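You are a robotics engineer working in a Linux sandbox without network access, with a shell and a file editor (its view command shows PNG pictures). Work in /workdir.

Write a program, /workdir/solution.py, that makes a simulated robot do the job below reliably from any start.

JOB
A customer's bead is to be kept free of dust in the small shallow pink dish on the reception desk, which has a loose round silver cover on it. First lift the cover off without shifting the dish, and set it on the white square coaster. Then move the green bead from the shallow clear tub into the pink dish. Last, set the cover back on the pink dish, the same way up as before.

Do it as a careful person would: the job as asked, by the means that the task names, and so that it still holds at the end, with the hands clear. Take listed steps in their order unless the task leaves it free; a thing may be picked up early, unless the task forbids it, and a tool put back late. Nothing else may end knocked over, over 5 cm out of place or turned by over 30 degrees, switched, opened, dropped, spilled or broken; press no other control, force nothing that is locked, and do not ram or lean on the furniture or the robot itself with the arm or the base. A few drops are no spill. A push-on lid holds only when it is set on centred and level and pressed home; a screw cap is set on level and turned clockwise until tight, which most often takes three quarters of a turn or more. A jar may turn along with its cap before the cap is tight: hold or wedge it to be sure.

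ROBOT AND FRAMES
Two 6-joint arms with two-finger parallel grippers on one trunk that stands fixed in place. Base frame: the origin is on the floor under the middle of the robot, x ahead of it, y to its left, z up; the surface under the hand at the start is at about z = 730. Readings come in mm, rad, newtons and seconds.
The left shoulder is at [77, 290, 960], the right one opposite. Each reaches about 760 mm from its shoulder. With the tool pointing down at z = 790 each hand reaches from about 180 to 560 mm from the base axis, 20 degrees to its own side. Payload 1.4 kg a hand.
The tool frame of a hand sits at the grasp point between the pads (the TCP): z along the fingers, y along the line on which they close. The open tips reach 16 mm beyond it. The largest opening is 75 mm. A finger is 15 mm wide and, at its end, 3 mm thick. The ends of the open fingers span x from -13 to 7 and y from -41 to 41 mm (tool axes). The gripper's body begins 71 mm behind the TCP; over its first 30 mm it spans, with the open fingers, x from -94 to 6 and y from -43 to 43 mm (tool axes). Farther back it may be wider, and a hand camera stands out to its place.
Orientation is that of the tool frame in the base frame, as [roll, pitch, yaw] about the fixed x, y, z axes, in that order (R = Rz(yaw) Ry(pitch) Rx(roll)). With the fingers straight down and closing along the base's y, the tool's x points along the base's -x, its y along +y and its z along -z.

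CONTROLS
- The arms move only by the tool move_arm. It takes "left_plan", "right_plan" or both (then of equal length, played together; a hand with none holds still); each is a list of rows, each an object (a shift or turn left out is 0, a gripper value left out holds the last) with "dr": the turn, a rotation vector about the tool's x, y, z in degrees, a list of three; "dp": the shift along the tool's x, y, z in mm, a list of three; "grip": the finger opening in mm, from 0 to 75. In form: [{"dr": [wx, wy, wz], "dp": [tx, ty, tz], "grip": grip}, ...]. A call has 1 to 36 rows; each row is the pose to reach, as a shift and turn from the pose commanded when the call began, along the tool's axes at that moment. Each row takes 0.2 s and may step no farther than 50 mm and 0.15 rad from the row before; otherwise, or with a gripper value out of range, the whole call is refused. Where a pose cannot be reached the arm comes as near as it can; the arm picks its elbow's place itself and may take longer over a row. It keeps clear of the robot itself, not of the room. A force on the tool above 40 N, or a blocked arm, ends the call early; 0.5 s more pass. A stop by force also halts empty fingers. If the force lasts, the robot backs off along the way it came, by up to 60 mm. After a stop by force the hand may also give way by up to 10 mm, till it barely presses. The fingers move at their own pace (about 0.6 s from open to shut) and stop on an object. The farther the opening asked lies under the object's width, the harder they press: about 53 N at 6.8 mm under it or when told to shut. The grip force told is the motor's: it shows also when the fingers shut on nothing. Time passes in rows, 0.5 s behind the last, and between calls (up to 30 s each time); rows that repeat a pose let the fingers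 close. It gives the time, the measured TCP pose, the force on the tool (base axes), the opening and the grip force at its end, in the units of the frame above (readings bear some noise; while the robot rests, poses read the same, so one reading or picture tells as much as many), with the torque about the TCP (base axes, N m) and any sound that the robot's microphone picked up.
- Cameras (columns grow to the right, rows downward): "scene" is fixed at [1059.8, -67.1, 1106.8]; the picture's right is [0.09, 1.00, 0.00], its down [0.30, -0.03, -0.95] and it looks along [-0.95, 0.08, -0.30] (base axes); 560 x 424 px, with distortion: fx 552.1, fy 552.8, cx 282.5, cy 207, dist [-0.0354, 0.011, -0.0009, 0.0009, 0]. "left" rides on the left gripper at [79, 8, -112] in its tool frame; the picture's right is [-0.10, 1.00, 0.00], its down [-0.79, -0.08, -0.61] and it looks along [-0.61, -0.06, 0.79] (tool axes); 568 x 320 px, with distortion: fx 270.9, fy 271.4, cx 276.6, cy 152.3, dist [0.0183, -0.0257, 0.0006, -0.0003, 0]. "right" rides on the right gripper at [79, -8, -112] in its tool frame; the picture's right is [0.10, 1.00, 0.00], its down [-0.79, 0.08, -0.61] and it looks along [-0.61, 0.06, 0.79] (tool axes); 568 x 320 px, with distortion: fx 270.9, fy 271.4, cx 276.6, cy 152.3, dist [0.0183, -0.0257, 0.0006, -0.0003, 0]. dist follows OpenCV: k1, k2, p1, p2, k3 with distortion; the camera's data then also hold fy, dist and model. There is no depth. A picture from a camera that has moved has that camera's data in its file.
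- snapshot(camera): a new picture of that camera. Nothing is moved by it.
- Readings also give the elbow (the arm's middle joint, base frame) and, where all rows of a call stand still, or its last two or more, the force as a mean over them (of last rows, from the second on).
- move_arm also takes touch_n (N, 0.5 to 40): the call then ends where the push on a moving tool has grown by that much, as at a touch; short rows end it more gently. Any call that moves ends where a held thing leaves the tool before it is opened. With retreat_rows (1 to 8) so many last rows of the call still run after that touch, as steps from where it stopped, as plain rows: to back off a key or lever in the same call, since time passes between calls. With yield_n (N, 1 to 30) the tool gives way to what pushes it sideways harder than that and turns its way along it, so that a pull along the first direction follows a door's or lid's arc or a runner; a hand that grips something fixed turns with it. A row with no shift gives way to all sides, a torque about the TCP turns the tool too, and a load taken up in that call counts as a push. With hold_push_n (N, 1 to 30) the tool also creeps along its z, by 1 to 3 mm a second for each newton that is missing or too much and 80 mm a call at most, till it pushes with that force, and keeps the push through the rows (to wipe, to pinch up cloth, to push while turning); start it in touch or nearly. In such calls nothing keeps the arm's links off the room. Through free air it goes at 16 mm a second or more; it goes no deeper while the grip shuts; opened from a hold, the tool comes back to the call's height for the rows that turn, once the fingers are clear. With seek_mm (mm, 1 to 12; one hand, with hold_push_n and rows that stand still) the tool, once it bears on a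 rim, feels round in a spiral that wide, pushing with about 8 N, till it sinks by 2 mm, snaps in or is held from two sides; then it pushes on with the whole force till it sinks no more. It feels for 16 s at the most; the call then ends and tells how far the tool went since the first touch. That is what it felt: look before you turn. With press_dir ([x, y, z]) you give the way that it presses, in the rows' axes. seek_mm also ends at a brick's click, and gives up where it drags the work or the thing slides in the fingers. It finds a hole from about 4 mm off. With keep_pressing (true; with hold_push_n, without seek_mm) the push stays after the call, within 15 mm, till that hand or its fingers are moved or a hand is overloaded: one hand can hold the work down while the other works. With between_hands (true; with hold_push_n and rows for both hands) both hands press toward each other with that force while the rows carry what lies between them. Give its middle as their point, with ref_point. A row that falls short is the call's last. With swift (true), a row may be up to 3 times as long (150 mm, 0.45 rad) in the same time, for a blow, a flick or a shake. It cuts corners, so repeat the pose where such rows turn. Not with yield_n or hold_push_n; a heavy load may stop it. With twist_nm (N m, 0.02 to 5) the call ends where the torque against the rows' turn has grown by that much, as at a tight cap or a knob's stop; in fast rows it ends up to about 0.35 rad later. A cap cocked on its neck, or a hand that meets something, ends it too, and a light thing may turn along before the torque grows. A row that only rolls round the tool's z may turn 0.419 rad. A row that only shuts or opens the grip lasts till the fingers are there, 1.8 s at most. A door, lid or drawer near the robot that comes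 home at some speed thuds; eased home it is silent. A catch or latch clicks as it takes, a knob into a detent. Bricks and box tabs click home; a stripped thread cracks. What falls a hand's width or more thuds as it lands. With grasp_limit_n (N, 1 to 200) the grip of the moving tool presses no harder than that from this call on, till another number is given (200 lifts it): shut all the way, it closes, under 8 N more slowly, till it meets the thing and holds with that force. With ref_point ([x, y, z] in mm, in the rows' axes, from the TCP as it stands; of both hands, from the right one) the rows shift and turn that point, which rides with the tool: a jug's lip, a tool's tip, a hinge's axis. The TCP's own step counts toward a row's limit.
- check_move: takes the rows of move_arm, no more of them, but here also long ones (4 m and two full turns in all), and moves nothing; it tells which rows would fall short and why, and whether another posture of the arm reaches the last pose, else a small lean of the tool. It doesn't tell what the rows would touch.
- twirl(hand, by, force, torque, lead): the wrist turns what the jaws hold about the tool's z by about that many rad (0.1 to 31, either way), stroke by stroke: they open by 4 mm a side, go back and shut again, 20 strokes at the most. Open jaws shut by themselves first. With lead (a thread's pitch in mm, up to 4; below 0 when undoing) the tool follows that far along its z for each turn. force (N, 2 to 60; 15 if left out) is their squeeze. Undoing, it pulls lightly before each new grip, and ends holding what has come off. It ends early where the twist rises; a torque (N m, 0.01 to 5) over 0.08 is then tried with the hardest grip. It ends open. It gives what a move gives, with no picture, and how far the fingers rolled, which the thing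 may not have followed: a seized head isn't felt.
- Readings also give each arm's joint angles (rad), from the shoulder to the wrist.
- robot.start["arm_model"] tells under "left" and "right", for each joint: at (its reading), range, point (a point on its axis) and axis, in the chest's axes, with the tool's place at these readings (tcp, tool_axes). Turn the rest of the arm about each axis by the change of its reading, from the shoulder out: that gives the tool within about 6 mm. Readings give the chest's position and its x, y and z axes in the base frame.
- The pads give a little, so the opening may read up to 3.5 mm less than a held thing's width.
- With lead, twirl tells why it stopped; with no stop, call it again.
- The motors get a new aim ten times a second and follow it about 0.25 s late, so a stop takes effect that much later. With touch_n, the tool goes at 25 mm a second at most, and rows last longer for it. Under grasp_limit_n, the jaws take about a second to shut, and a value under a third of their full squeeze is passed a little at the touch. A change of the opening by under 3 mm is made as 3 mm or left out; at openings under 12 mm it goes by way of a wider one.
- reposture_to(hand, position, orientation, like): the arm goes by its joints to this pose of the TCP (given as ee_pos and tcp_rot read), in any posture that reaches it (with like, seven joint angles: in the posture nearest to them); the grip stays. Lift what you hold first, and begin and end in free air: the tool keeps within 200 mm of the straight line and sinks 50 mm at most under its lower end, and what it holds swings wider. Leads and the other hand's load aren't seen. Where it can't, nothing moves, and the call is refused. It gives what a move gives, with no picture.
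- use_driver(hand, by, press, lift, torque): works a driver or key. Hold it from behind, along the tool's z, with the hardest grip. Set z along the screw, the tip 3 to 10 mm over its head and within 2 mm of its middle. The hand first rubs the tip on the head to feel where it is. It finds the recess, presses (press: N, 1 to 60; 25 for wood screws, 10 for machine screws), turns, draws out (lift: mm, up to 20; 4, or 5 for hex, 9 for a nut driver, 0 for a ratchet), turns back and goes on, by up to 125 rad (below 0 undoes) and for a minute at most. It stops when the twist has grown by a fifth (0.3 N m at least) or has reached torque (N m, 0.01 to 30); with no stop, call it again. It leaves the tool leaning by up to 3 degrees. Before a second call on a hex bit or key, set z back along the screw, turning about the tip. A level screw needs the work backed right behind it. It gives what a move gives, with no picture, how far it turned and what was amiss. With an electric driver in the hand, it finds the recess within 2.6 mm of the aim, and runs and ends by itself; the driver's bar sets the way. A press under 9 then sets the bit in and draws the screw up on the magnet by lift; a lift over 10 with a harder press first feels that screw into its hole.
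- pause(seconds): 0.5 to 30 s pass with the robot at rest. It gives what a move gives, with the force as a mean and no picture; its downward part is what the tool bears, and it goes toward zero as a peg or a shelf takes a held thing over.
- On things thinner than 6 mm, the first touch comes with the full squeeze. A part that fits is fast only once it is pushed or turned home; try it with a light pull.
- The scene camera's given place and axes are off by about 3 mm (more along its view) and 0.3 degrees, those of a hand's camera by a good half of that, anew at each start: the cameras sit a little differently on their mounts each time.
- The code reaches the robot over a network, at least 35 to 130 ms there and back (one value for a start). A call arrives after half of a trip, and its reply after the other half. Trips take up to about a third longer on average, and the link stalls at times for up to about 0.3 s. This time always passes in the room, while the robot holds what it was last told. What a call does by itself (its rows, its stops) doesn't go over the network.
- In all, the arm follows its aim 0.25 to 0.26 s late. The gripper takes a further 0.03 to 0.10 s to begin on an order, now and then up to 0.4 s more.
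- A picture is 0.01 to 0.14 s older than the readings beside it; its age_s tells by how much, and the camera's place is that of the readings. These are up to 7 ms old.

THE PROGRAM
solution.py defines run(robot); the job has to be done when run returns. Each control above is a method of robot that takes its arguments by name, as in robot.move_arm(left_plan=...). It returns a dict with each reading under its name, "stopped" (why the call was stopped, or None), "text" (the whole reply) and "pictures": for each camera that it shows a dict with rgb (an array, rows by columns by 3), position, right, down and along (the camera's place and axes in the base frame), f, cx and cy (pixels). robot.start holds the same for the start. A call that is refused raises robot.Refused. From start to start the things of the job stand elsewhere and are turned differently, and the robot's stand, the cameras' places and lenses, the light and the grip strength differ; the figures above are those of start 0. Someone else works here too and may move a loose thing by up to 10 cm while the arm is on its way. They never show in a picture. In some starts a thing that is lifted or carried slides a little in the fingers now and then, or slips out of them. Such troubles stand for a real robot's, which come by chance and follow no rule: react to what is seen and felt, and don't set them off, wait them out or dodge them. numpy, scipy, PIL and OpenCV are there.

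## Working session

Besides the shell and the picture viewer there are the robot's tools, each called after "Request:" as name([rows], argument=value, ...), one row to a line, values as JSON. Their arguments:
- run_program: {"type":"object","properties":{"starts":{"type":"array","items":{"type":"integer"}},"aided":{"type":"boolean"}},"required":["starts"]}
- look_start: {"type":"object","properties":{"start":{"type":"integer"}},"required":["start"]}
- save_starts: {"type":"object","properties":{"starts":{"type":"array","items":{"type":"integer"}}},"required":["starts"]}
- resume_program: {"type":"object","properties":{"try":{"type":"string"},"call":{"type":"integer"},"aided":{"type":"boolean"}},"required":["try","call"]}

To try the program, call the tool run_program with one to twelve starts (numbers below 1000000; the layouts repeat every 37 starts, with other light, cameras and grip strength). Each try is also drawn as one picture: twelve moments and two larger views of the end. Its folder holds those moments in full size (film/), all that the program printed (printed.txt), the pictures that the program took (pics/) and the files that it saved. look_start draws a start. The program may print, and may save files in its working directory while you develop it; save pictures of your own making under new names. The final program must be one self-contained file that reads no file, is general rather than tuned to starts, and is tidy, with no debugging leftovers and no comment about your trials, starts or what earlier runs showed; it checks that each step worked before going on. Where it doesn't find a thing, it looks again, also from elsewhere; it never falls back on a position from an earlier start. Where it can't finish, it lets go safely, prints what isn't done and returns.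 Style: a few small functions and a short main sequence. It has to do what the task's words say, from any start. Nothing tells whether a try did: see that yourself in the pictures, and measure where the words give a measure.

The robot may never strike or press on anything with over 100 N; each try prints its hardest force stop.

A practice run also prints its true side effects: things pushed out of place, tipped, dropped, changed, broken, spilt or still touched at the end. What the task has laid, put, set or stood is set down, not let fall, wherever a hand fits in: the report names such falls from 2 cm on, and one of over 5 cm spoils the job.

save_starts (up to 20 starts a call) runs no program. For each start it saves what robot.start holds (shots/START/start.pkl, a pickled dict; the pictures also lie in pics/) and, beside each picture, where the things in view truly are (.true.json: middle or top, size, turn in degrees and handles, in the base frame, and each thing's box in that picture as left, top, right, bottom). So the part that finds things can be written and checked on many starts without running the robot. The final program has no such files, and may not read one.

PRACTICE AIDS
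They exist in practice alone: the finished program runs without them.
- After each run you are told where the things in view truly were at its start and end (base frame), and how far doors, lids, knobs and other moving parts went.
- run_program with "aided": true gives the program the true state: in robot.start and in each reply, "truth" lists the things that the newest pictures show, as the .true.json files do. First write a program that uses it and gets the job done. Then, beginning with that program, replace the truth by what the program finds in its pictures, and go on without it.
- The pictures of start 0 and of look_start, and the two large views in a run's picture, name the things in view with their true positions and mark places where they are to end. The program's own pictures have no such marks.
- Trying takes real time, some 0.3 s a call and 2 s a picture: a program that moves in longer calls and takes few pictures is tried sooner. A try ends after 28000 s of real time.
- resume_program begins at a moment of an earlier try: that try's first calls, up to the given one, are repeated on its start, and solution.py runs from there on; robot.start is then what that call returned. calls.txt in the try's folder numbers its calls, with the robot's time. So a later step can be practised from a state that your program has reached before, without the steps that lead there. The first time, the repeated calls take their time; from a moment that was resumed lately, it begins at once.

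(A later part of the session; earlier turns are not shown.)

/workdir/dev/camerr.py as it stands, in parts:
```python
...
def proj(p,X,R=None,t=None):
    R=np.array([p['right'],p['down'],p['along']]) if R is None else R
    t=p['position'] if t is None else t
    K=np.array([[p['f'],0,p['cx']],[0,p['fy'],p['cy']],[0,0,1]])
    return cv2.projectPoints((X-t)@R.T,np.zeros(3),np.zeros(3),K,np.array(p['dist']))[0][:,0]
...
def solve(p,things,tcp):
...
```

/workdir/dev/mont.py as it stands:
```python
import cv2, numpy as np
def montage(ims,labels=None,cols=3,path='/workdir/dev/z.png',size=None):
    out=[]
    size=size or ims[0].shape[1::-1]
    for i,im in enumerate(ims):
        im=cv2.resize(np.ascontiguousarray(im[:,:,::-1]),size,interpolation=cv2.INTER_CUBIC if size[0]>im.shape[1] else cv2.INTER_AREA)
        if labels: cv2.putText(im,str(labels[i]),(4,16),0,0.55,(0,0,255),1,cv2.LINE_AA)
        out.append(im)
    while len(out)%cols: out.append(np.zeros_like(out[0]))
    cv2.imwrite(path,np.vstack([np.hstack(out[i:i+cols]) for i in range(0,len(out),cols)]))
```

```bash
cd /workdir/dev; cat > p1_vision.py <<'EOF'
"""Lift the cover onto the coaster, move the bead into the dish, and cover the dish again.

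Things are found by fitting their outlines to pictures. The hands' readings are some millimetres
and degrees off, so every grasp and every setting down is steered by that hand's own camera.
Lengths are in mm, angles in rad.
"""
from dataclasses import dataclass, field, replace
from itertools import product

import cv2
import numpy as np
from scipy import ndimage
from scipy.spatial.transform import Rotation

DEG = np.pi / 180
UP = np.array([0.0, 0.0, 1.0])
DESK_Z = 730.0
DESK_AREA = np.array([[220.0, -370.0], [720.0, 370.0]])  # corners of the part that is searched
DISH_HEIGHT, DISH_FLOOR, COASTER_HEIGHT, TUB_HEIGHT, TUB_FLOOR = 22.0, 4.0, 4.0, 37.0, 4.0


# ---------------------------------------------------------------- shapes

def turn(vector):
    return cv2.Rodrigues(np.asarray(vector, float))[0]


def flat(vector):
    return float(np.hypot(vector[0], vector[1]))


def rings(*profile, count=64):
    angle = np.arange(count) * 2 * np.pi / count
    return np.vstack([np.c_[r * np.cos(angle), r * np.sin(angle), np.full(count, z)] for r, z in profile])


def corners(half, heights):
    return np.array(list(product((-half, half), (-half, half), heights)), float)


def rounded_cube(side, radius):
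    ball = rings(*[(radius * np.cos(a), radius * np.sin(a)) for a in np.linspace(-90, 90, 7) * DEG], count=12)
    return (corners(side / 2 - radius, (radius, side - radius))[:, None] + ball).reshape(-1, 3)


@dataclass(eq=False)
class Shape:
    """A thing's model, with its origin in the middle of its foot."""
    name: str
    tint: str  # the picture channel that is higher inside its outline than outside
    contrast: float  # the least step in that channel that counts as an edge
    parts: list  # convex point sets; earlier ones hide later ones
    grasp_height: float = 0.0


COVER = Shape("cover", "dark", 0.10, [rings((8, 18), (10, 20.5), (10, 24), (8.5, 26), (5, 27)), rings((34, 2.7))], 22.5)
DISH = Shape("dish", "pink", 0.08, [rings((30, 0), (31.5, DISH_HEIGHT))])
BEAD = Shape("bead", "green", 0.08, [rounded_cube(16, 2.5)], 8.0)
COASTER = Shape("coaster", "light", 0.035, [corners(50, (COASTER_HEIGHT,))])


@dataclass(eq=False)
class Sighting:
    """Where a thing is, as one camera has it."""
    shape: Shape
    foot: np.ndarray
    yaw: float = 0.0
    tilt: np.ndarray = field(default_factory=lambda: np.zeros(2))  # of the thing, about x and y
    lean: np.ndarray = field(default_factory=lambda: np.zeros(2))  # of the camera, against its reading
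    match: float = 0.0  # share of the outline in view that lies on an edge
    shown: float = 0.0  # share of the outline that is in view

    @property
    def axes(self):
        return turn([*self.tilt, 0]) @ turn(self.yaw * UP)

    @property
    def handle(self):
        return self.foot + self.axes[:, 2] * self.shape.grasp_height

    def place(self, points):
        return self.foot + points @ self.axes.T

    def vector(self):
        return np.r_[self.foot, self.yaw, self.tilt, self.lean]

    def at(self, vector):
        return replace(self, foot=vector[:3], yaw=vector[3], tilt=vector[4:6], lean=vector[6:])


# ---------------------------------------------------------------- seeing

class View:
    """One picture, with its colours taken relative to the desk's."""

    def __init__(self, picture, pivot=None, lean=(0, 0), desk_z=DESK_Z, doubt=(0.3 * DEG, 3.0)):
        self.eye = np.array(picture["position"], float)
        self.axes = np.array([picture["right"], picture["down"], picture["along"]], float)
        self.focal = np.array([picture["f"], picture.get("fy", picture["f"])])
        self.centre = np.array([picture["cx"], picture["cy"]])
        self.dist = np.array(picture.get("dist", np.zeros(5)), float)
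        self.pivot = self.eye if pivot is None else pivot
        self.lean, self.desk_z = np.array(lean, float), desk_z
        self.lean_doubt, self.z_doubt = doubt
        rgb = np.asarray(picture["rgb"], np.float32)
        self.clear = np.ones(rgb.shape[:2], np.uint8)
        red, green, blue = np.moveaxis(rgb / self.desk_colour(rgb), 2, 0)
        light = (red + green + blue) / 3
        self.tints = {"light": light, "dark": -light, "green": green - (red + blue) / 2,
                      "pink": red - green - np.maximum(green - blue, 0)}

    def desk_colour(self, rgb):
        pixels = self.project(desk_grid(10, self.desk_z).reshape(-1, 3))
        column, row = np.round(pixels[self.sees(pixels)]).astype(int).T
        colours = rgb[row, column] if len(row) > 50 else rgb.reshape(-1, 3)
        order = np.argsort(colours.sum(1))
        return np.maximum(np.median(colours[order[len(order) // 2:]], axis=0), 1)

    def project(self, points, lean=None):
        lean = turn([*(self.lean if lean is None else lean), 0])
        local = ((points - self.pivot) @ lean.T + self.pivot - self.eye) @ self.axes.T
        xy = local[..., :2] / np.maximum(local[..., 2:], 1)
        r2 = np.minimum((xy ** 2).sum(-1, keepdims=True), 2)
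        k1, k2, p1, p2, k3 = self.dist
        tangential = np.array([p2, p1])
        xy = xy * (1 + r2 * (k1 + r2 * (k2 + r2 * k3)) + 2 * (xy @ tangential)[..., None]) + r2 * tangential
        return np.clip(xy * self.focal + self.centre, -5000, 5000)

    def on_level(self, pixel, z):
        """The point at height z that shows at a pixel, leaving the slight distortion aside."""
        back = turn([*-self.lean, 0])
        ray = back @ self.axes.T @ np.r_[(pixel - self.centre) / self.focal, 1]
        eye = self.pivot + back @ (self.eye - self.pivot)
        return eye + ray * (z - eye[2]) / min(ray[2], -1e-3)

    def sees(self, pixels):
        return ndimage.map_coordinates(self.clear, [pixels[..., 1], pixels[..., 0]], order=0) > 0

    def sample(self, tint, pixels):
        return ndimage.map_coordinates(self.tints[tint], [pixels[..., 1], pixels[..., 0]], order=1, mode="nearest")

    def hide(self, pixels):
        """Leave the hull of these pixels out of all later fits."""
        hull = cv2.convexHull(np.round(pixels).astype(np.int32))
        cv2.fillConvexPoly(self.clear, hull, 0)
        cv2.polylines(self.clear, [hull], True, 0, 3)


def desk_grid(step, z):
    x, y = np.meshgrid(*[np.arange(low, high, step) for low, high in DESK_AREA.T], indexing="ij")
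    return np.stack([x, y, np.full_like(x, z)], -1)


def outline(view, thing):
    """Model points along the thing's outline, their outward normals in the picture, and which are in view."""
    points, normals, shown, nearer = [], [], [], []
    for part in thing.shape.parts:
        pixels = view.project(thing.place(part), thing.lean)
        loop = cv2.convexHull(pixels.astype(np.float32), returnPoints=False).ravel()
        loop = np.r_[loop, loop[0]]
        sides = np.diff(pixels[loop], axis=0)
        lengths = np.linalg.norm(sides, axis=1) + 1e-9
        run = np.r_[0, np.cumsum(lengths)]
        count = int(np.clip(run[-1] / 3, 24, 140))
        stops = (np.arange(count) + 0.5) * run[-1] / count
        side = np.searchsorted(run, stops) - 1
        points.append(np.stack([np.interp(stops, run, axis) for axis in part[loop].T], 1))
        normals.append(sides[side, ::-1] * [1, -1] / lengths[side, None])
        spots = view.project(thing.place(points[-1]), thing.lean)
        free = [all(cv2.pointPolygonTest(hull, tuple(spot), True) < -2 for hull in nearer) for spot in spots]
        shown.append(view.sees(spots + 2 * normals[-1]) & view.sees(spots - 2 * normals[-1]) & free)
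        nearer.append(pixels[loop].astype(np.float32))
    return np.vstack(points), np.vstack(normals), np.concatenate(shown)


def edges(view, shape, pixels, normals, reach):
    """How far along each normal the shape's tint falls off most, and whether it does so clearly."""
    steps = np.arange(-reach - 2, reach + 2.1, 0.5)
    lines = pixels[:, None] + steps[:, None] * normals[:, None]
    along = normals[:, None, ::-1] * [1, -1]
    values = np.mean([view.sample(shape.tint, lines + k * along) for k in (-1, 0, 1)], axis=0)
    fall = -6 * ndimage.gaussian_filter1d(values, 1.5, axis=1, order=1, mode="nearest") * view.sees(lines)
    peaks = (fall == ndimage.maximum_filter1d(fall, 3, axis=1)) & (np.abs(steps) <= reach)
    worth = peaks * np.clip(fall, 0, 4 * shape.contrast) * np.exp(-0.5 * (steps / reach) ** 2)
    best = np.clip(worth.argmax(1), 1, len(steps) - 2)
    before, top, after = (fall[np.arange(len(best)), best + k] for k in (-1, 0, 1))
    shift = steps[best] + np.clip(0.25 * (after - before) / np.maximum(2 * top - before - after, 1e-6), -0.3, 0.3)
    return shift, (worth.max(1) > 0) & (top > shape.contrast)


def fit(view, guess, z_doubt=None, tilt_doubt=0.01 * DEG, lean_doubt=None, slack=7.0):
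    """Move a guess, which may be off by about `slack`, until its outline lies on the picture's edges."""
    spread = np.r_[50, 50, z_doubt or view.z_doubt, 1, [tilt_doubt] * 2, [lean_doubt or view.lean_doubt] * 2]
    nudges = np.diag([0.05] * 3 + [5e-4] * 5)
    prior, thing = guess.vector(), guess
    widest = slack * view.focal[0] / np.linalg.norm(guess.foot - view.eye)
    for share in (1, 1, 0.7, 0.5, 0.3, 0.2, 0, 0):
        reach = round(max(share * widest, 2))
        points, normals, shown = outline(view, thing)
        if shown.sum() < 8:
            return replace(thing, match=0.0, shown=0.0)
        points, normals = points[shown], normals[shown]
        pixels = view.project(thing.place(points), thing.lean)
        shift, found = edges(view, thing.shape, pixels, normals, reach)
        vector = thing.vector()
        moved = [thing.at(vector + nudge) for nudge in nudges]
        slopes = np.stack([((view.project(m.place(points), m.lean) - pixels) * normals).sum(1) for m in moved], 1)
        slopes /= nudges.diagonal()
        miss, noise = shift, max(0.25 * reach, 1.0)
        for scale in (1.0, 0.5, 0.3, 0.3):
            weighted = slopes.T * found / (1 + (miss / (scale * reach)) ** 2) ** 2 / noise ** 2
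            step = np.linalg.solve(weighted @ slopes + np.diag(spread ** -2.0),
                                   weighted @ shift + (prior - vector) / spread ** 2)
            miss = shift - slopes @ step
        thing = thing.at(vector + step)
    strain = np.abs((thing.vector() - prior) / spread).max()
    return replace(thing, match=float(np.mean(found & (np.abs(miss) < 1.0)) * (strain < 4)), shown=float(shown.mean()))
EOF
cat > vt.py <<'EOF'
import pickle,sys,numpy as np,cv2
from mont import montage
np.set_printoptions(precision=1,suppress=True,linewidth=200)
def draw(S,view,rgb,things,box=None,k=4,size=(560,420)):
    if box is None:
        px=np.vstack([view.project(t.place(np.vstack(t.shape.parts)),t.lean) for t in things]); c=(px.min(0)+px.max(0))/2
        w=max(np.ptp(px[:,0]),np.ptp(px[:,1])*size[0]/size[1])*1.25+8
        box=(c[0]-w/2,c[1]-w/2*size[1]/size[0],w)
    k=size[0]/box[2]
    M=np.array([[k,0,-k*box[0]],[0,k,-k*box[1]]])
    im=rgb.copy(); im[view.clear==0]=(im[view.clear==0]*.8+[0,0,50]).astype(np.uint8)
    im=cv2.warpAffine(im,M,size,flags=cv2.INTER_CUBIC)
    for t in things:
        p,n,s=S.outline(view,t); q=view.project(t.place(p),t.lean)
        for a,ok in zip((q-box[:2])*k,s): cv2.circle(im,(int(round(a[0])),int(round(a[1]))),1,(255,0,0) if ok else (0,160,255),-1)
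    return im
EOF
cat > t1.py <<'EOF'
from vt import *
import p1_vision as S
from p1_vision import *
st,L=pickle.load(open('../runs/003_start0/log.pkl','rb'))
ims=[];lab=[]
N={'plug':COVER,'resin mould':DISH,'letter bead':BEAD,'blank coaster':COASTER}
for l in L:
    if l[0]!='snap' or l[1] not in l[4]['pictures']: continue
    h=l[1]; p=l[4]['pictures'][h]; R=Rotation.from_euler('xyz',l[3][h+'_tcp_rot']).as_matrix(); tcp=np.array(l[3][h+'_ee_pos']); w=l[3][h+'_opening']/2
    v=View(p,tcp+R@[0,0,9],doubt=(3*DEG,5))
    for s in(-1,1):
        F=np.array([[3,w-.5,17],[3,w+3.5,17],[-8,w-.5,17],[4,w+17,-25],[-45,w+36,-45],[6,w+32,-71],[6,w-1,-71],[-90,w-1,-71]])*[1,s,1]
        v.hide(v.project(tcp+F@R.T,(0,0)))
    T={t['name']:t for t in l[4]['truth']}; out=[]
    names={'d':['plug','resin mould'],'g':['plug','resin mould'],'l':['plug','resin mould'],'c':['plug','blank coaster'],'b':['letter bead','resin mould']}[l[2][0]]
    for n in names:
        t=T[n]; g=Sighting(N[n],np.r_[t['centre'][:2],t['foot_top_z'][0]],t['yaw']*DEG)
        f=fit(v,g,slack=10)
        if f.shown<.2: continue
        print('%-8s %-8s'%(l[2],N[n].name),f.foot-g.foot,'lean',f.lean/DEG,'yaw %.1f match %.2f shown %.2f'%((f.yaw-g.yaw)/DEG,f.match,f.shown))
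        if (l[2],n) in [('d777','plug'),('c790','plug'),('d777','resin mould'),('bd775','resin mould'),('b746','letter bead')]: ims.append(draw(S,v,p['rgb'],[f])); lab.append(l[2])
        if (l[2],n)==('copen','blank coaster'): ims.append(draw(S,v,p['rgb'],[f],(60,0,440))); lab.append(l[2])
        v.hide(v.project(f.place(np.vstack(f.shape.parts+([rings((34,0))] if n=='plug' else []))),f.lean))
montage(ims,lab)
EOF
python3 t1.py
```

```text
d900     cover    [0.9 4.2 1.3] lean [-1.1 -0.6] yaw -2.5 match 1.00 shown 0.25
d840     cover    [0.4 2.3 4. ] lean [-0.7 -1.1] yaw -8.6 match 0.83 shown 0.79
d800     cover    [5.3 1.2 4.4] lean [0.3 1.9] yaw 15.1 match 0.59 shown 0.91
d800     dish     [3.2 1.6 3.3] lean [0.5 0.5] yaw 2.6 match 1.00 shown 0.31
d777     cover    [ 3.8 -0.6  5. ] lean [1.8 1.2] yaw -0.1 match 0.57 shown 0.82
d777     dish     [2.5 1.2 4.1] lean [0.1 0.2] yaw -0.8 match 1.00 shown 0.43
grip     cover    [ 4.  -1.1  4.9] lean [2.  1.3] yaw -2.5 match 0.64 shown 0.68
grip     dish     [2.  1.4 4.2] lean [0.  0.3] yaw 1.9 match 1.00 shown 0.43
lift790  cover    [-3.1  6.5  7.1] lean [-6.5 -5.6] yaw -10.8 match 0.51 shown 0.70
lift790  dish     [2.6 0.8 4.4] lean [0.1 0.6] yaw -0.5 match 1.00 shown 0.42
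lift820  cover    [ 3.5 -0.4  7.4] lean [2.  0.1] yaw -5.3 match 0.64 shown 0.68
lift820  dish     [-0.   3.   6.1] lean [-0.7 -0.9] yaw -5.3 match 1.00 shown 0.41
c820     cover    [1.8 2.  3.8] lean [-1.3 -3.8] yaw -1.3 match 0.96 shown 0.67
c820     coaster  [2.9 2.  0.8] lean [0.6 1.1] yaw -2.1 match 1.00 shown 0.33
c772     cover    [ 2.8 -0.8  3.3] lean [-0.  -0.5] yaw -11.0 match 0.76 shown 0.68
c772     coaster  [ 2.6 -0.6  0.6] lean [0.9 1. ] yaw -2.3 match 1.00 shown 0.84
cdown    cover    [ 2.7 -0.1  2. ] lean [0.7 0.7] yaw -16.2 match 0.62 shown 0.69
cdown    coaster  [0.8 0.9 0.3] lean [0.6 0.9] yaw -2.4 match 0.92 shown 0.85
copen    cover    [2.9 0.3 2.5] lean [0.9 1. ] yaw -17.6 match 0.54 shown 0.80
copen    coaster  [ 1.1 -0.7  0.3] lean [2.6 0.1] yaw -2.3 match 0.78 shown 0.78
c790     cover    [ 2.3 -0.1  1.8] lean [ 0.8 -0. ] yaw -3.2 match 0.58 shown 0.93
c790     coaster  [ 3.  -0.1  0.5] lean [1.  1.1] yaw -2.4 match 1.00 shown 0.60
c880     cover    [-1.8  3.   1.9] lean [-0.2 -0.9] yaw -1.7 match 0.93 shown 0.35
c880     coaster  [1.6 2.9 0.1] lean [-0.1  0.4] yaw -2.6 match 1.00 shown 0.36
b870     dish     [0. 0. 0.] lean [0. 0.] yaw 0.0 match 0.00 shown 0.22
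b800     bead     [ 3.8 -0.2 -5.4] lean [-0.4  0.1] yaw 2.5 match 1.00 shown 1.00
b800     dish     [-3.7 -3.  -2. ] lean [-0.7  2.4] yaw -8.5 match 1.00 shown 0.24
b770     bead     [ 5.3  0.2 -6.5] lean [-0.6  0.2] yaw 2.3 match 0.97 shown 1.00
b770     dish     [-5.5 -4.7 -1.7] lean [-0.7  2.3] yaw 7.6 match 1.00 shown 0.21
b746     bead     [ 7.8  0.1 -6.9] lean [-0.3  0.6] yaw 3.1 match 0.64 shown 1.00
bgrip    bead     [-3.8 -3.9 -0.4] lean [ 0.1 -0. ] yaw -37.5 match 0.22 shown 0.53
blift    bead     [ 5.4  0.6 -3.9] lean [-0.   0.4] yaw 0.6 match 0.78 shown 0.45
blift    dish     [-2.6 -3.2 -1.8] lean [-0.8  2.6] yaw -4.3 match 1.00 shown 0.23
bd820    bead     [ 4.2  3.4 -2.9] lean [-0.   0.2] yaw 1.5 match 0.68 shown 0.49
bd820    dish     [-0.4 -0.2  0.9] lean [-0.4  0.7] yaw 1.4 match 1.00 shown 0.70
bd775    bead     [ 2.9  2.4 -1.9] lean [-0.   0.1] yaw 1.7 match 0.67 shown 0.45
bd775    dish     [ 1.3  0.6 -0.2] lean [-0.9  1.2] yaw -4.3 match 1.00 shown 0.84
bddown   bead     [ 4.5  3.  -3.6] lean [-0.1  0.2] yaw 3.2 match 1.00 shown 0.47
bddown   dish     [ 1.   0.9 -0.5] lean [-0.6  1. ] yaw -4.8 match 1.00 shown 0.75
bdopen   bead     [ 5.1  3.4 -3.6] lean [-0.3 -0.3] yaw 2.0 match 1.00 shown 1.00
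bdopen   dish     [0.9 0.8 0.3] lean [-0.6  1.1] yaw -6.1 match 1.00 shown 0.76
bdup     bead     [ 3.5  1.3 -3.8] lean [0.  0.1] yaw 2.8 match 1.00 shown 1.00
bdup     dish     [ 0.5 -0.6  2.1] lean [-0.5  0.8] yaw -1.1 match 1.00 shown 0.67
```

View /workdir/dev/z.png

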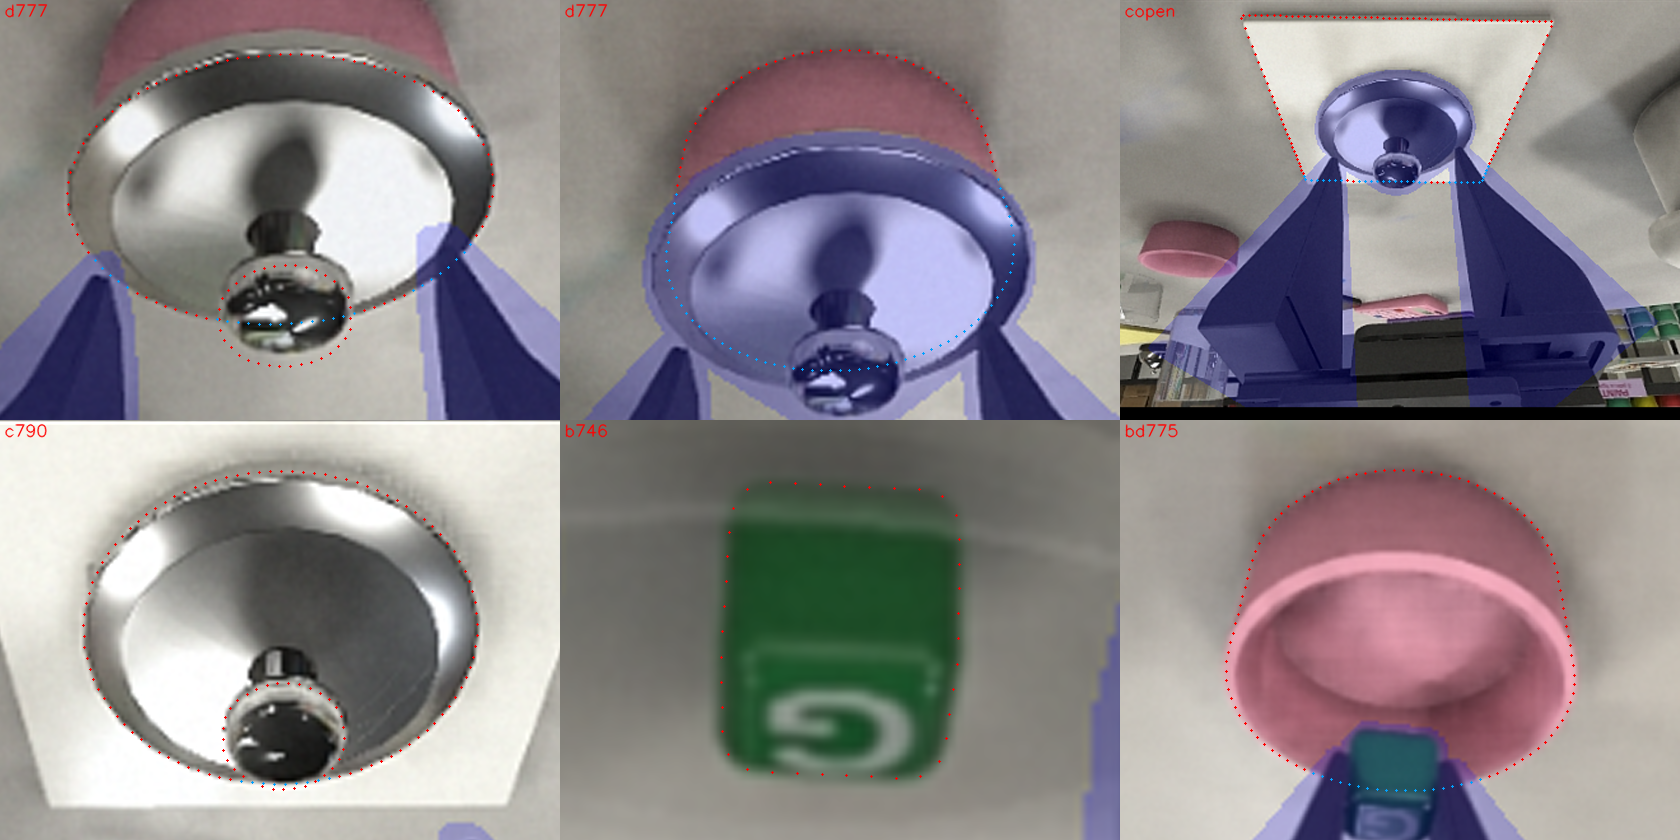

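```bash
cd /workdir/dev; cat > p2_arm.py <<'EOF'


# ---------------------------------------------------------------- moving

PINCH = np.array([-2.0, 0.0, 10.0])  # where things are held, in tool axes
JOINTS = [0, 1, 3, 4, 5, 6]
FRICTION = np.array([5, 13, 7, 7, 5, 7]) * 1e-3  # first guess of how far each joint trails its command


def between(start, end):
    """The shift and turn from one pose (point, axes) to another."""
    return np.r_[end[0] - start[0], Rotation.from_matrix(end[1] @ start[1].T).as_rotvec()]


def shifted(pose, change):
    return pose[0] + change[:3], turn(change[3:]) @ pose[1]


class Arm:
    """One arm, moved by the pose of its pinch point."""

    def __init__(self, robot, side):
        self.robot, self.side = robot, side
        self.model = robot.start["arm_model"][side]
        self.root = np.array(self.model["point"][0]) + robot.start["chest position"]
        self.lag = np.array([-FRICTION, FRICTION])  # of each joint, turning backward and forward
        self.read(robot.start)
        self.aim = self.pose

    def read(self, reply):
        self.axes = Rotation.from_euler("xyz", reply[self.side + "_tcp_rot"]).as_matrix()
        self.pinch = reply[self.side + "_ee_pos"] + self.axes @ PINCH
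        self.pose = self.pinch, self.axes
        self.angles = np.array(reply[self.side + "_joint angles"])[JOINTS]
        self.opening = reply[self.side + "_opening"]

    def jacobian(self, angles):
        axes, origin, hinges = np.eye(3), np.zeros(3), []
        for joint, angle in zip(JOINTS, angles):
            axis, point = np.array(self.model["axis"][joint]), np.array(self.model["point"][joint])
            hinges.append((axes @ axis, axes @ point + origin))
            swing = turn(axis * (angle - self.model["at"][joint]))
            axes, origin = axes @ swing, origin + axes @ (point - swing @ point)
        pinch = origin + axes @ (self.model["tcp"] + PINCH @ self.model["tool_axes"])
        return np.array([np.r_[np.cross(axis, pinch - point), axis] for axis, point in hinges]).T

    def trailing(self):
        return np.linalg.solve(self.jacobian(self.angles), between(self.pose, self.aim))

    def send(self, poses, grip=None, **options):
        """Play commanded poses as the rows of one call; tells whether they ran to their end."""
        point, axes = self.aim
        rows = [{"dp": (axes.T @ (p - a @ PINCH - point) + PINCH).tolist(),
                 "dr": Rotation.from_matrix(axes.T @ a).as_rotvec(degrees=True).tolist(),
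                 **({} if grip is None else {"grip": float(grip)})} for p, a in poses]
        reply = self.robot.move_arm(**{self.side + "_plan": rows}, **options)
        self.read(reply)
        self.aim = self.pose if reply["stopped"] else poses[-1]
        return not reply["stopped"]

    def glide(self, point, axes, pace=25.0):
        """Go straight to a pose, with each joint's command leading by as much as its friction takes."""
        change = between(self.pose, (point, axes))
        count = int(np.clip(np.ceil(max(np.linalg.norm(change[:3]) / pace, np.linalg.norm(change[3:]) / 0.07)), 1, 36))
        angles, lead, poses = self.angles, self.trailing(), []
        for row in range(count):
            jacobian = self.jacobian(angles)
            swing = np.linalg.solve(jacobian, change)
            lead = np.where(swing > 1.5e-3, np.maximum(lead, self.lag[1]),
                            np.where(swing < -1.5e-3, np.minimum(lead, self.lag[0]), lead))
            poses.append(shifted(self.pose, change * (row + 1) / count + jacobian @ lead))
            angles = angles + np.clip(swing / count, -0.3, 0.3)
        before = self.angles
        ran = self.send(poses)
        for joint in np.flatnonzero((self.angles - before) * np.sign(swing) > 5e-3):
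            way = int(swing[joint] > 0)
            self.lag[way, joint] += 0.4 * (self.trailing()[joint] - self.lag[way, joint])
        return ran

    def nudge(self, point):
        jacobian = self.jacobian(self.angles)[:, 3:5]
        return self.glide(*shifted(self.pose, jacobian @ np.linalg.solve(jacobian[:2], (point - self.pinch)[:2])))


def tool_axes(heading, pitch):
    """Fingers down, closing across the heading, and pitched forward along it."""
    return turn(heading * UP) @ turn([0, -pitch, 0]) @ np.diag([-1.0, 1.0, -1.0])
EOF
cat > x_motion.py <<'EOF'

import pickle
np.set_printoptions(precision=1, suppress=True, linewidth=200)
def run(robot):
    rng=np.random.default_rng(0)
    L=Arm(robot,'left'); R=Arm(robot,'right'); log=[]
    R.glide(np.array([380.,-110,860]),tool_axes(75*DEG,35*DEG))
    L.glide(np.array([400.,0,830]),tool_axes(-15*DEG,0)); L.send([L.aim]*3,0)
    robot.snapshot(camera='right'); robot.snapshot(camera='left'); log.append((L.pose,R.pose))
    R.glide(np.array([290.,-230,900]),tool_axes(15*DEG,10*DEG))
    c=np.array([480.,-10,820]); A=tool_axes(-36*DEG,22*DEG)
    L.glide(c,A); print('long',L.pinch-c)
    for mode in 'AB':
        E=[]
        for i in range(10):
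            p=c+rng.uniform(-5,5,3); e=[]
            for k in range(5):
                d=L.pinch-p
                if k==0 or flat(d)>.7 or abs(d[2])>1.5:
                    if mode=='B' and flat(d)<3 and abs(d[2])<1.5: L.nudge(p)
                    else: L.glide(p,A,5)
                e.append((flat(L.pinch-p),abs(L.pinch-p)[2]))
            E.append(e)
        E=np.array(E); print(mode,'flat mean',E[:,:,0].mean(0),'max',E[:,:,0].max(0),'z',E[:,:,1].mean(0),E[:,:,1].max(0))
    for st in (3,7,21):
      for s in (-1,1):
        p=L.pinch.copy(); e=[]
        for k in range(21//st):
            p=p+s*st*UP; L.glide(p,A,4); e.append(L.pinch-p)
        e=np.array(e); print('step',s*st,'radial',e@[.81,-.59,0],'z',e[:,2])
    print(L.lag*1000)
    pickle.dump(log,open('log.pkl','wb'))
EOF
cat p1_vision.py p2_arm.py x_motion.py > ../solution.py
```

```text
(no output)
```

Request:
run_program(starts=[100,101,102], aided=true)

```text
start 100: the program ran to its end; ended at 100 s after 101 calls; force stops 0; side effects: none; picture: runs/004_start100/film.png
truly, at the start (base frame, mm): plug middle [450.0, -10.0, 766.0], turned -90.0 degrees; blank coaster middle [518.0, 154.0, 732.0], turned -4.0 degrees; letter bead middle [490.0, -180.0, 742.0], turned -90.0 degrees; resin mould middle [450.0, -10.0, 741.0], turned -90.0 degrees; lidded tub middle [494.0, -184.0, 749.0], turned -90.0 degrees; price stand middle [520.0, -323.0, 880.0], turned -178.0 degrees; lid middle [659.0, -234.0, 993.0], turned -90.0 degrees; water bottle middle [659.0, -234.0, 864.0], turned -90.0 degrees; block frame middle [350.0, -487.0, 1120.0], turned -98.0 degrees; mobile phone middle [686.0, -83.0, 734.0], turned 10.0 degrees; drink flask lid middle [712.0, 207.0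, 878.0], turned -90.0 degrees; craft case lid middle [498.0, 469.0, 791.0], turned to -0.0 degrees (shut 0.0, open 115.0)
truly, at the end (base frame, mm): plug middle [450.0, -10.0, 766.0], turned -90.0 degrees; blank coaster middle [518.0, 154.0, 732.0], turned -4.0 degrees; letter bead middle [490.0, -180.0, 742.0], turned -90.0 degrees; resin mould middle [450.0, -10.0, 741.0], turned -90.0 degrees; lidded tub middle [494.0, -184.0, 749.0], turned -90.0 degrees; mobile phone middle [686.0, -83.0, 734.0], turned 10.0 degrees; price stand middle [520.0, -323.0, 880.0], turned -178.0 degrees; water bottle middle [659.0, -234.0, 864.0], turned -90.0 degrees; calculator middle [759.0, 31.0, 738.0], turned 5.0 degrees; drink flask middle [712.0, 207.0, 793.0], turned -90.0 degrees; drink flask lid middle [712.0, 207.0, 878.0], turned -90.0 degrees; block frame middle [350.0, -487.0, 1120.0], turned -98.0 degrees; lid middle [659.0, -234.0, 993.0], turned -90.0 degrees; mobile phone middle [898.0, 33.0, 734.0], turned -5.0 degrees
truly, parts that move: craft case lid turns from 0 (shut) to 115 (open) degrees: -0 at the start, -0 to -0 on the way, -0 at the end
long [ 0.  -0.3 -1. ]
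A flat mean [1.8 1.5 1.5 1.3 0.8] max [3.8 3.7 4.6 3.2 2.1] z [1.3 1.9 1.3 1.2 1.1] [3.5 5.6 4.6 3.4 3.4]
B flat mean [1.7 1.3 0.9 1.  0.9] max [3.6 2.9 1.6 2.4 2.5] z [1.5 1.2 1.  0.8 0.7] [4.  2.1 2.1 2.5 1.9]
step -3 radial [ 3.3 -0.6  0.1 -0.1 -0.8 -0.4  0.4] z [ 2.8 -4.  -2.6  0.2 -0.4 -1.4  0.8]
step 3 radial [ 0.1  0.4 -0.4 -0.5  0.3 -1.1 -0.4] z [ 1.2 -0.9  0.2  1.3 -0.6 -0.2  0.6]
step -7 radial [ 1.4 -0.8 -2.5] z [ 2.9 -0.1 -1.9]
step 7 radial [ 2.6  2.5 -1.9] z [-1.9  4.3 -1.3]
step -21 radial [0.4] z [-0.9]
step 21 radial [-0.3] z [0.1]
[[ -0.8 -20.3  -0.2  -8.7  -2.9  -1.7]
 [  4.   11.5  11.   -1.9   1.8   2.7]]

start 101: the program ran to its end; ended at 102 s after 106 calls; force stops 0; side effects: none; picture: runs/004_start101/film.png
truly, at the start (base frame, mm): plug middle [450.0, -60.0, 766.0], turned -90.0 degrees; blank coaster middle [552.0, -16.0, 732.0], turned 171.0 degrees; letter bead middle [490.0, -230.0, 742.0], turned -90.0 degrees; resin mould middle [450.0, -60.0, 741.0], turned -90.0 degrees; price stand middle [520.0, -373.0, 880.0], turned -178.0 degrees; lidded tub middle [494.0, -234.0, 749.0], turned -90.0 degrees; lid middle [659.0, -284.0, 993.0], turned -90.0 degrees; water bottle middle [659.0, -284.0, 864.0], turned -90.0 degrees
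truly, at the end (base frame, mm): plug middle [450.0, -60.0, 766.0], turned -90.0 degrees; blank coaster middle [552.0, -16.0, 732.0], turned 171.0 degrees; letter bead middle [490.0, -230.0, 742.0], turned -90.0 degrees; resin mould middle [450.0, -60.0, 741.0], turned -90.0 degrees; lidded tub middle [494.0, -234.0, 749.0], turned -90.0 degrees; mobile phone middle [686.0, -133.0, 734.0], turned 10.0 degrees; price stand middle [520.0, -373.0, 880.0], turned -178.0 degrees; drink flask middle [712.0, 157.0, 793.0], turned -90.0 degrees; drink flask lid middle [712.0, 157.0, 878.0], turned -90.0 degrees; calculator middle [759.0, -19.0, 738.0], turned 5.0 degrees; water bottle middle [659.0, -284.0, 864.0], turned -90.0 degrees; block frame middle [350.0, -537.0, 1120.0], turned -98.0 degrees; lid middle [659.0, -284.0, 993.0], turned -90.0 degrees; mobile phone middle [898.0, -17.0, 734.0], turned -5.0 degrees; craft case lid middle [498.0, 419.0, 791.0], turned to -0.0 degrees (shut 0.0, open 115.0); craft case middle [498.0, 419.0, 755.0], turned -58.0 degrees
truly, parts that move: craft case lid turns from 0 (shut) to 115 (open) degrees: -0 at the start, -0 to -0 on the way, -0 at the end
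long [-0.6  0.4 -1.8]
A flat mean [1.7 1.3 1.4 1.1 1. ] max [3.8 2.3 3.  1.9 2.1] z [1.4 1.4 1.1 1.1 0.6] [3.9 4.3 3.4 3.3 1.2]
B flat mean [1.2 1.  0.7 0.5 0.5] max [2.1 2.4 1.4 1.3 1.2] z [1.9 0.8 1.  0.7 0.8] [4.  2.8 2.7 1.3 2.9]
step -3 radial [ 0.4 -0.3 -0.1  0.3  0.3  0.1 -1.2] z [ 2.7 -0.6 -1.5 -1.1  0.4  0.6 -1.3]
step 3 radial [ 1.1  0.8 -1.  -0.6  0.9 -1.2  2.1] z [ 1.5  1.9 -1.2  0.1  0.9 -1.6  2.8]
step -7 radial [-0.3  2.1 -1. ] z [ 1.5  0.3 -3. ]
step 7 radial [-3.2  2.1  1.9] z [-4.4  3.3  3.3]
step -21 radial [1.5] z [0.7]
step 21 radial [0.3] z [-2.]
[[ -3.4 -18.3  -4.3  -6.2  -3.1  -2.6]
 [  3.4  11.4   6.7   1.9   4.7   2.8]]

start 102: the program ran to its end; ended at 89 s after 92 calls; force stops 0; side effects: none; picture: runs/004_start102/film.png
truly, at the start (base frame, mm): plug middle [450.0, -60.0, 766.0], turned -90.0 degrees; blank coaster middle [407.0, 101.0, 732.0], turned -116.0 degrees; letter bead middle [490.0, -230.0, 742.0], turned -90.0 degrees; resin mould middle [450.0, -60.0, 741.0], turned -90.0 degrees; lidded tub middle [494.0, -234.0, 749.0], turned -90.0 degrees; price stand middle [520.0, -373.0, 880.0], turned -178.0 degrees; craft case lid middle [498.0, 419.0, 791.0], turned to -0.0 degrees (shut 0.0, open 115.0); block frame middle [350.0, -537.0, 1120.0], turned -98.0 degrees; drink flask lid middle [712.0, 157.0, 878.0], turned -90.0 degrees; craft case middle [498.0, 419.0, 755.0], turned -58.0 degrees; water bottle middle [659.0, -284.0, 864.0], turned -90.0 degrees; drink flask middle [712.0, 157.0, 793.0], turned -90.0 degrees
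truly, at the end (base frame, mm): plug middle [450.0, -60.0, 766.0], turned -90.0 degrees; blank coaster middle [407.0, 101.0, 732.0], turned -116.0 degrees; letter bead middle [490.0, -230.0, 742.0], turned -90.0 degrees; resin mould middle [450.0, -60.0, 741.0], turned -90.0 degrees; lidded tub middle [494.0, -234.0, 749.0], turned -90.0 degrees; mobile phone middle [686.0, -133.0, 734.0], turned 10.0 degrees; price stand middle [520.0, -373.0, 880.0], turned -178.0 degrees; drink flask middle [712.0, 157.0, 793.0], turned -90.0 degrees; drink flask lid middle [712.0, 157.0, 878.0], turned -90.0 degrees; calculator middle [759.0, -19.0, 738.0], turned 5.0 degrees; water bottle middle [659.0, -284.0, 864.0], turned -90.0 degrees; block frame middle [350.0, -537.0, 1120.0], turned -98.0 degrees; craft case lid middle [498.0, 419.0, 791.0], turned to -0.0 degrees (shut 0.0, open 115.0); mobile phone middle [898.0, -17.0, 734.0], turned -5.0 degrees; craft case middle [498.0, 419.0, 755.0], turned -58.0 degrees
truly, parts that move: craft case lid turns from 0 (shut) to 115 (open) degrees: -0 at the start, -0 to -0 on the way, -0 at the end
long [-1.3  1.9 -2.8]
A flat mean [1.5 0.7 0.7 0.8 0.8] max [3.2 1.9 1.2 2.  2.8] z [1.1 0.7 0.9 0.9 0.9] [2.5 2.5 3.4 2.  2.4]
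B flat mean [1.2 0.9 1.1 0.9 0.5] max [2.4 2.2 2.  3.  1.4] z [1.1 1.  0.8 1.  0.9] [2.6 2.6 2.4 2.2 2.2]
step -3 radial [ 0.4 -1.6  1.6 -0.8 -0.8 -0.  -0.7] z [ 0.1 -2.5 -0.1 -0.7 -0.5  1.3 -0.9]
step 3 radial [-0.8  0.2  0.2 -0.1  0.8  0.7  1.6] z [ 0.1 -0.5  0.6  0.   1.5  1.4  1.6]
step -7 radial [3.1 0.3 0.4] z [ 3.5 -0.8  0.9]
step 7 radial [-3.4  0.7  1.5] z [-4.1  2.6  0.6]
step -21 radial [-0.7] z [0.7]
step 21 radial [0.1] z [-1.4]
[[ -2.  -11.7 -14.1   2.8  -1.8  -1.8]
 [  5.   19.6  -6.9   8.3   0.9   3.6]]
```

```bash
cd /workdir/dev; sed -i 's/ran = self.send(poses)$/ran = self.send(poses + poses[-1:] * SETTLE_ROWS)/; s/, 1, 36))/, 1, 36 - SETTLE_ROWS))/; s/^JOINTS = /SETTLE_ROWS = 3\nJOINTS = /' p2_arm.py
cat > x_motion.py <<'EOF'

import pickle
np.set_printoptions(precision=1, suppress=True, linewidth=200)
def run(robot):
    global SETTLE_ROWS
    rng=np.random.default_rng(0)
    L=Arm(robot,'left'); R=Arm(robot,'right'); log=[]
    R.glide(np.array([290.,-230,900]),tool_axes(15*DEG,10*DEG))
    c=np.array([480.,-10,820]); A=tool_axes(-36*DEG,22*DEG)
    L.glide(c,A); print('long',L.pinch-c)
    for SETTLE_ROWS in (0,3):
        D=[]
        for i in range(8):
            L.glide(c+rng.uniform(-5,5,3),A,5); p=L.pinch; L.read(robot.pause(seconds=1.5)); D.append(np.linalg.norm(L.pinch-p))
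        print('drift',SETTLE_ROWS,np.array(D))
    for mode,pace in (('A',5),('A',1),('B',1)):
        E=[]
        for i in range(12):
            p=c+rng.uniform(-5,5,3); e=[]
            for k in range(5):
                d=L.pinch-p
                if k==0 or flat(d)>.7 or abs(d[2])>1.5:
                    q0,t0=L.angles,L.trailing(); want=np.linalg.solve(L.jacobian(q0),between(L.pose,(p,A)))
                    if mode=='B' and flat(d)<3 and abs(d[2])<1.5: L.nudge(p)
                    else: L.glide(p,A,pace); log.append((pace,want,L.angles-q0,t0,L.trailing()))
                e.append((flat(L.pinch-p),abs(L.pinch-p)[2]))
            E.append(e)
        E=np.array(E); print(mode,pace,'flat mean',E[:,:,0].mean(0),'max',E[:,:,0].max(0),'z',E[:,:,1].mean(0),E[:,:,1].max(0))
    for st in (3,7,21):
      for s in (-1,1):
        p=L.pinch.copy(); e=[]
        for k in range(21//st):
            p=p+s*st*UP; L.glide(p,A,2); e.append(L.pinch-p)
        e=np.array(e); print('step',s*st,'radial',e@[.81,-.59,0],'z',e[:,2])
    print(L.lag*1000)
    pickle.dump(log,open('log.pkl','wb'))
EOF
cat p1_vision.py p2_arm.py x_motion.py > ../solution.py
python3 -c "
import cv2,glob
from mont import *
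f=sorted(glob.glob('../runs/004_start10*/pics/00[1-9]_right.png'))
montage([cv2.imread(x)[:,:,::-1] for x in f])"
```

```text
(no output)
```

Request:
run_program(starts=[100], aided=true)

```text
start 100: the program ran to its end; ended at 313 s after 175 calls; force stops 0; side effects: none; picture: runs/005_start100/film.png
truly, at the start (base frame, mm): plug middle [450.0, -10.0, 766.0], turned -90.0 degrees; blank coaster middle [518.0, 154.0, 732.0], turned -4.0 degrees; letter bead middle [490.0, -180.0, 742.0], turned -90.0 degrees; resin mould middle [450.0, -10.0, 741.0], turned -90.0 degrees; lidded tub middle [494.0, -184.0, 749.0], turned -90.0 degrees; price stand middle [520.0, -323.0, 880.0], turned -178.0 degrees; lid middle [659.0, -234.0, 993.0], turned -90.0 degrees; water bottle middle [659.0, -234.0, 864.0], turned -90.0 degrees; block frame middle [350.0, -487.0, 1120.0], turned -98.0 degrees; mobile phone middle [686.0, -83.0, 734.0], turned 10.0 degrees; drink flask lid middle [712.0, 207.0, 878.0], turned -90.0 degrees; craft case lid middle [498.0, 469.0, 791.0], turned to -0.0 degrees (shut 0.0, open 115.0)
truly, at the end (base frame, mm): plug middle [450.0, -10.0, 766.0], turned -90.0 degrees; blank coaster middle [518.0, 154.0, 732.0], turned -4.0 degrees; letter bead middle [490.0, -180.0, 742.0], turned -90.0 degrees; resin mould middle [450.0, -10.0, 741.0], turned -90.0 degrees; lidded tub middle [494.0, -184.0, 749.0], turned -90.0 degrees; mobile phone middle [686.0, -83.0, 734.0], turned 10.0 degrees; price stand middle [520.0, -323.0, 880.0], turned -178.0 degrees; water bottle middle [659.0, -234.0, 864.0], turned -90.0 degrees; calculator middle [759.0, 31.0, 738.0], turned 5.0 degrees; drink flask middle [712.0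, 207.0, 793.0], turned -90.0 degrees; drink flask lid middle [712.0, 207.0, 878.0], turned -90.0 degrees; block frame middle [350.0, -487.0, 1120.0], turned -98.0 degrees; lid middle [659.0, -234.0, 993.0], turned -90.0 degrees; mobile phone middle [898.0, 33.0, 734.0], turned -5.0 degrees
truly, parts that move: craft case lid turns from 0 (shut) to 115 (open) degrees: -0 at the start, -0 to -0 on the way, -0 at the end
long [-1.  -0.9  1. ]
drift 0 [0.2 0.2 0.1 0.1 0.1 0.2 2.5 0.3]
drift 3 [0.1 0.2 0.3 0.2 0.1 0.3 0.1 0.1]
A 5 flat mean [1.2 1.5 1.1 0.8 0.7] max [2.5 3.7 2.2 2.  1.4] z [1.7 1.7 1.1 0.8 0.7] [4.  4.5 3.  2.1 2. ]
A 1 flat mean [0.9 0.7 0.7 0.9 0.8] max [1.5 1.9 1.7 2.6 2.1] z [0.6 0.8 0.9 0.9 1.1] [2.2 1.8 2.2 2.1 2.2]
B 1 flat mean [1.2 1.4 1.  0.5 0.5] max [2.6 3.1 2.3 0.9 0.7] z [0.7 0.7 0.8 0.7 0.6] [1.5 2.3 2.  1.4 1.4]
step -3 radial [ 0.8 -0.8 -0.8 -0.4 -1.9 -0.1  1.7] z [-0.4 -3.6 -0.5 -0.6 -2.1  0.7  0.7]
step 3 radial [-1.3  2.1  1.8 -3.8  1.8  1.2 -1.7] z [-1.6  4.   0.9 -1.4  2.   0.4 -1.4]
step -7 radial [ 0.4  1.1 -0.5] z [ 2.1  1.4 -1. ]
step 7 radial [ 0.4 -0.   0.3] z [-2.1  1.1 -0.1]
step -21 radial [-0.9] z [-1.6]
step 21 radial [-0.2] z [-0.5]
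[[ -2.4 -21.6  -0.   -8.5   1.1  -2.3]
 [  3.4  11.4   9.3  -1.2   4.7   1. ]]
```

View /workdir/dev/z.png

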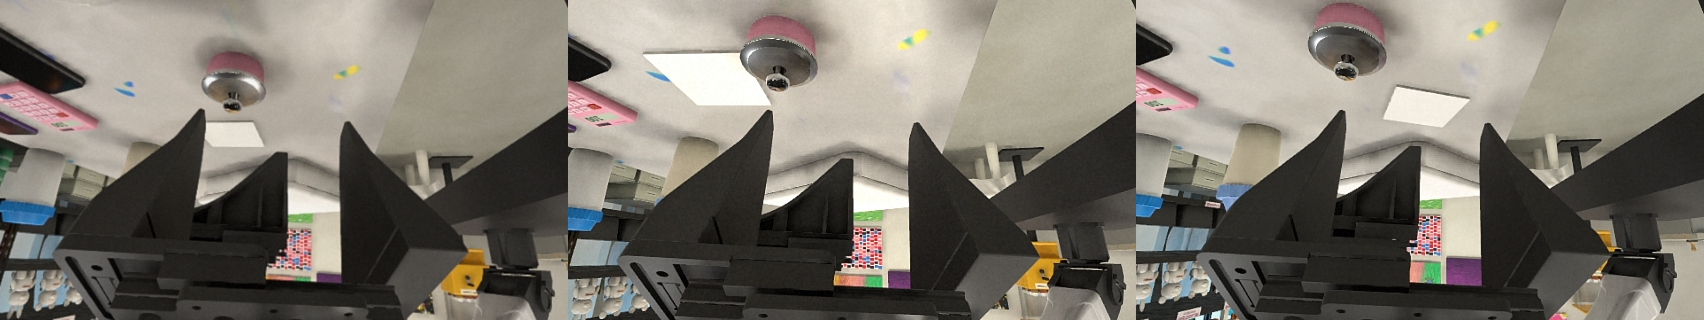

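```bash
cd /workdir/dev; sed -i 's/^SETTLE_ROWS = 3/SETTLE_ROWS = 2/' p2_arm.py
cat > x_data.py <<'EOF'

import pickle
np.set_printoptions(precision=1, suppress=True, linewidth=200)
LOG=[]; T={}
NAMES={'plug':'cover','resin mould':'dish','letter bead':'bead','blank coaster':'coaster','lidded tub':'tub'}
def note(r,tag,held=None):
    for t in r['truth']:
        if t['name'] in NAMES:
            n=NAMES[t['name']]; p=np.r_[t['centre'][:2],t['foot_top_z'][0],t['yaw'],t['tilt']]
            if n in T and n!=held and np.linalg.norm((p-T[n])[:3])>4: print('MOVED',tag,n,T[n],p)
            T[n]=p
def snap(a,tag,cam=None,held=None):
    r=a.robot.snapshot(camera=cam or a.side); note(r,tag,held)
    LOG.append(dict(tag=tag,cam=cam or a.side,pic=r['pictures'][cam or a.side],pinch=a.pinch,axes=a.axes,opening=a.opening,truth=dict(T),held=held))
def settle(a,p,A,pace=4):
    a.glide(p,A,pace)
    for k in range(4):
        d=a.pinch-p
        if flat(d)<1 and abs(d[2])<1.5: break
        if flat(d)<3 and abs(d[2])<1.5: a.nudge(p)
        else: a.glide(p,A,1)
def head(a,p): v=p[:2]-a.root[:2]; return np.arctan2(v[1],v[0])
def pitch(a,*ps): return max(18,(max(flat(p[:2]-a.root[:2]) for p in ps)-460)/4)*DEG
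def park(a):
    s=1 if a.side=='left' else -1
    p=np.array([330,s*190,920.]); a.glide(p,tool_axes(head(a,p),15*DEG)); a.send([a.aim]*2,75)
BACK=np.array([.26,0,-.97])
def pick(a,n,h,A,tag,hover,w):
    a.send([a.aim]*2,w)
    for k in range(3):
        p=T[n][:3]+h*UP
        a.glide(p+90*A@BACK,A); snap(a,tag+'_far')
        if flat(T[n][:3]-p)>4: continue
        settle(a,p+hover*UP,A,8); snap(a,tag+'_hover')
        if flat(T[n][:3]-p)>4: continue
        settle(a,p,A,3); snap(a,tag+'_at')
        if flat(T[n][:3]-p)<4: break
        a.glide(p+hover*UP,A,4)
    a.send([a.aim]*6,0,grasp_limit_n=30); o=a.opening
    a.glide(np.r_[a.pinch[:2],DESK_Z+45+h],A,3); snap(a,tag+'_lift',held=n); print(tag,'open',o,a.opening,'true-pinch',T[n][:3]+h*UP-a.pinch,T[n][4])
def put(a,n,h,dst,z,th,tag):
    for k in range(3):
        q=T[dst][:3].copy(); A=tool_axes(head(a,q),th); u=turn(head(a,q)*UP)[:,0]
        settle(a,q+(45+h)*UP-25*u,A,12); snap(a,tag+'_far',held=n)
        if flat(T[dst][:3]-q)>4: continue
        settle(a,q+(max(z,22*(dst=='dish'))+8+h)*UP,A,4); snap(a,tag+'_hover',held=n)
        if flat(T[dst][:3]-q)<4: break
    print(tag,a.opening,'true-pinch',T[n][:3]+h*UP-a.pinch,T[n][4])
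    if np.linalg.norm(T[n][:3]+h*UP-a.pinch)>20: snap(a,'lost','scene'); park(a); snap(a,'lost'); raise RuntimeError('lost')
    settle(a,a.pinch+q+(z+3)*UP-T[n][:3],A,2); a.glide(a.pinch-5*UP,A,1); snap(a,tag+'_down',held=n)
    a.send([a.aim]*4,a.opening+10); a.glide(a.pinch+25*UP,A,3); a.send([a.aim]*2,50)
    a.glide(q+(z+h)*UP+70*A@BACK-15*u,A,10); snap(a,tag+'_after')
def run(robot):
    note(robot.start,'start')
    try:
        L=Arm(robot,'left'); R=Arm(robot,'right')
        park(R); park(L); snap(L,'park'); snap(R,'park'); snap(L,'park','scene')
        th=pitch(L,T['dish'],T['coaster'])
        pick(L,'cover',22.5,tool_axes(head(L,T['cover']),th),'c1',22,50); put(L,'cover',22.5,'coaster',4,th,'p1'); park(L)
        tb=pitch(R,T['dish'],T['bead']); A=tool_axes(head(R,T['dish']),tb)
        R.glide(T['dish'][:3]+22*UP+70*A@BACK,A); snap(R,'rdish')
        pick(R,'bead',9,tool_axes(((T['bead'][3]+45)%90-45)*DEG,tb),'b',42,42); put(R,'bead',9,'dish',4,tb,'pb'); park(R)
        snap(L,'mid'); snap(R,'mid'); snap(L,'mid','scene')
        pick(L,'cover',22.5,tool_axes(head(L,T['cover']),th),'c2',22,50); put(L,'cover',22.5,'dish',22,th,'p2'); park(L)
    except RuntimeError as e: print(e)
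    finally: pickle.dump(LOG,open('log.pkl','wb'))
EOF
cat p1_vision.py p2_arm.py x_data.py > ../solution.py
```

```text
(no output)
```

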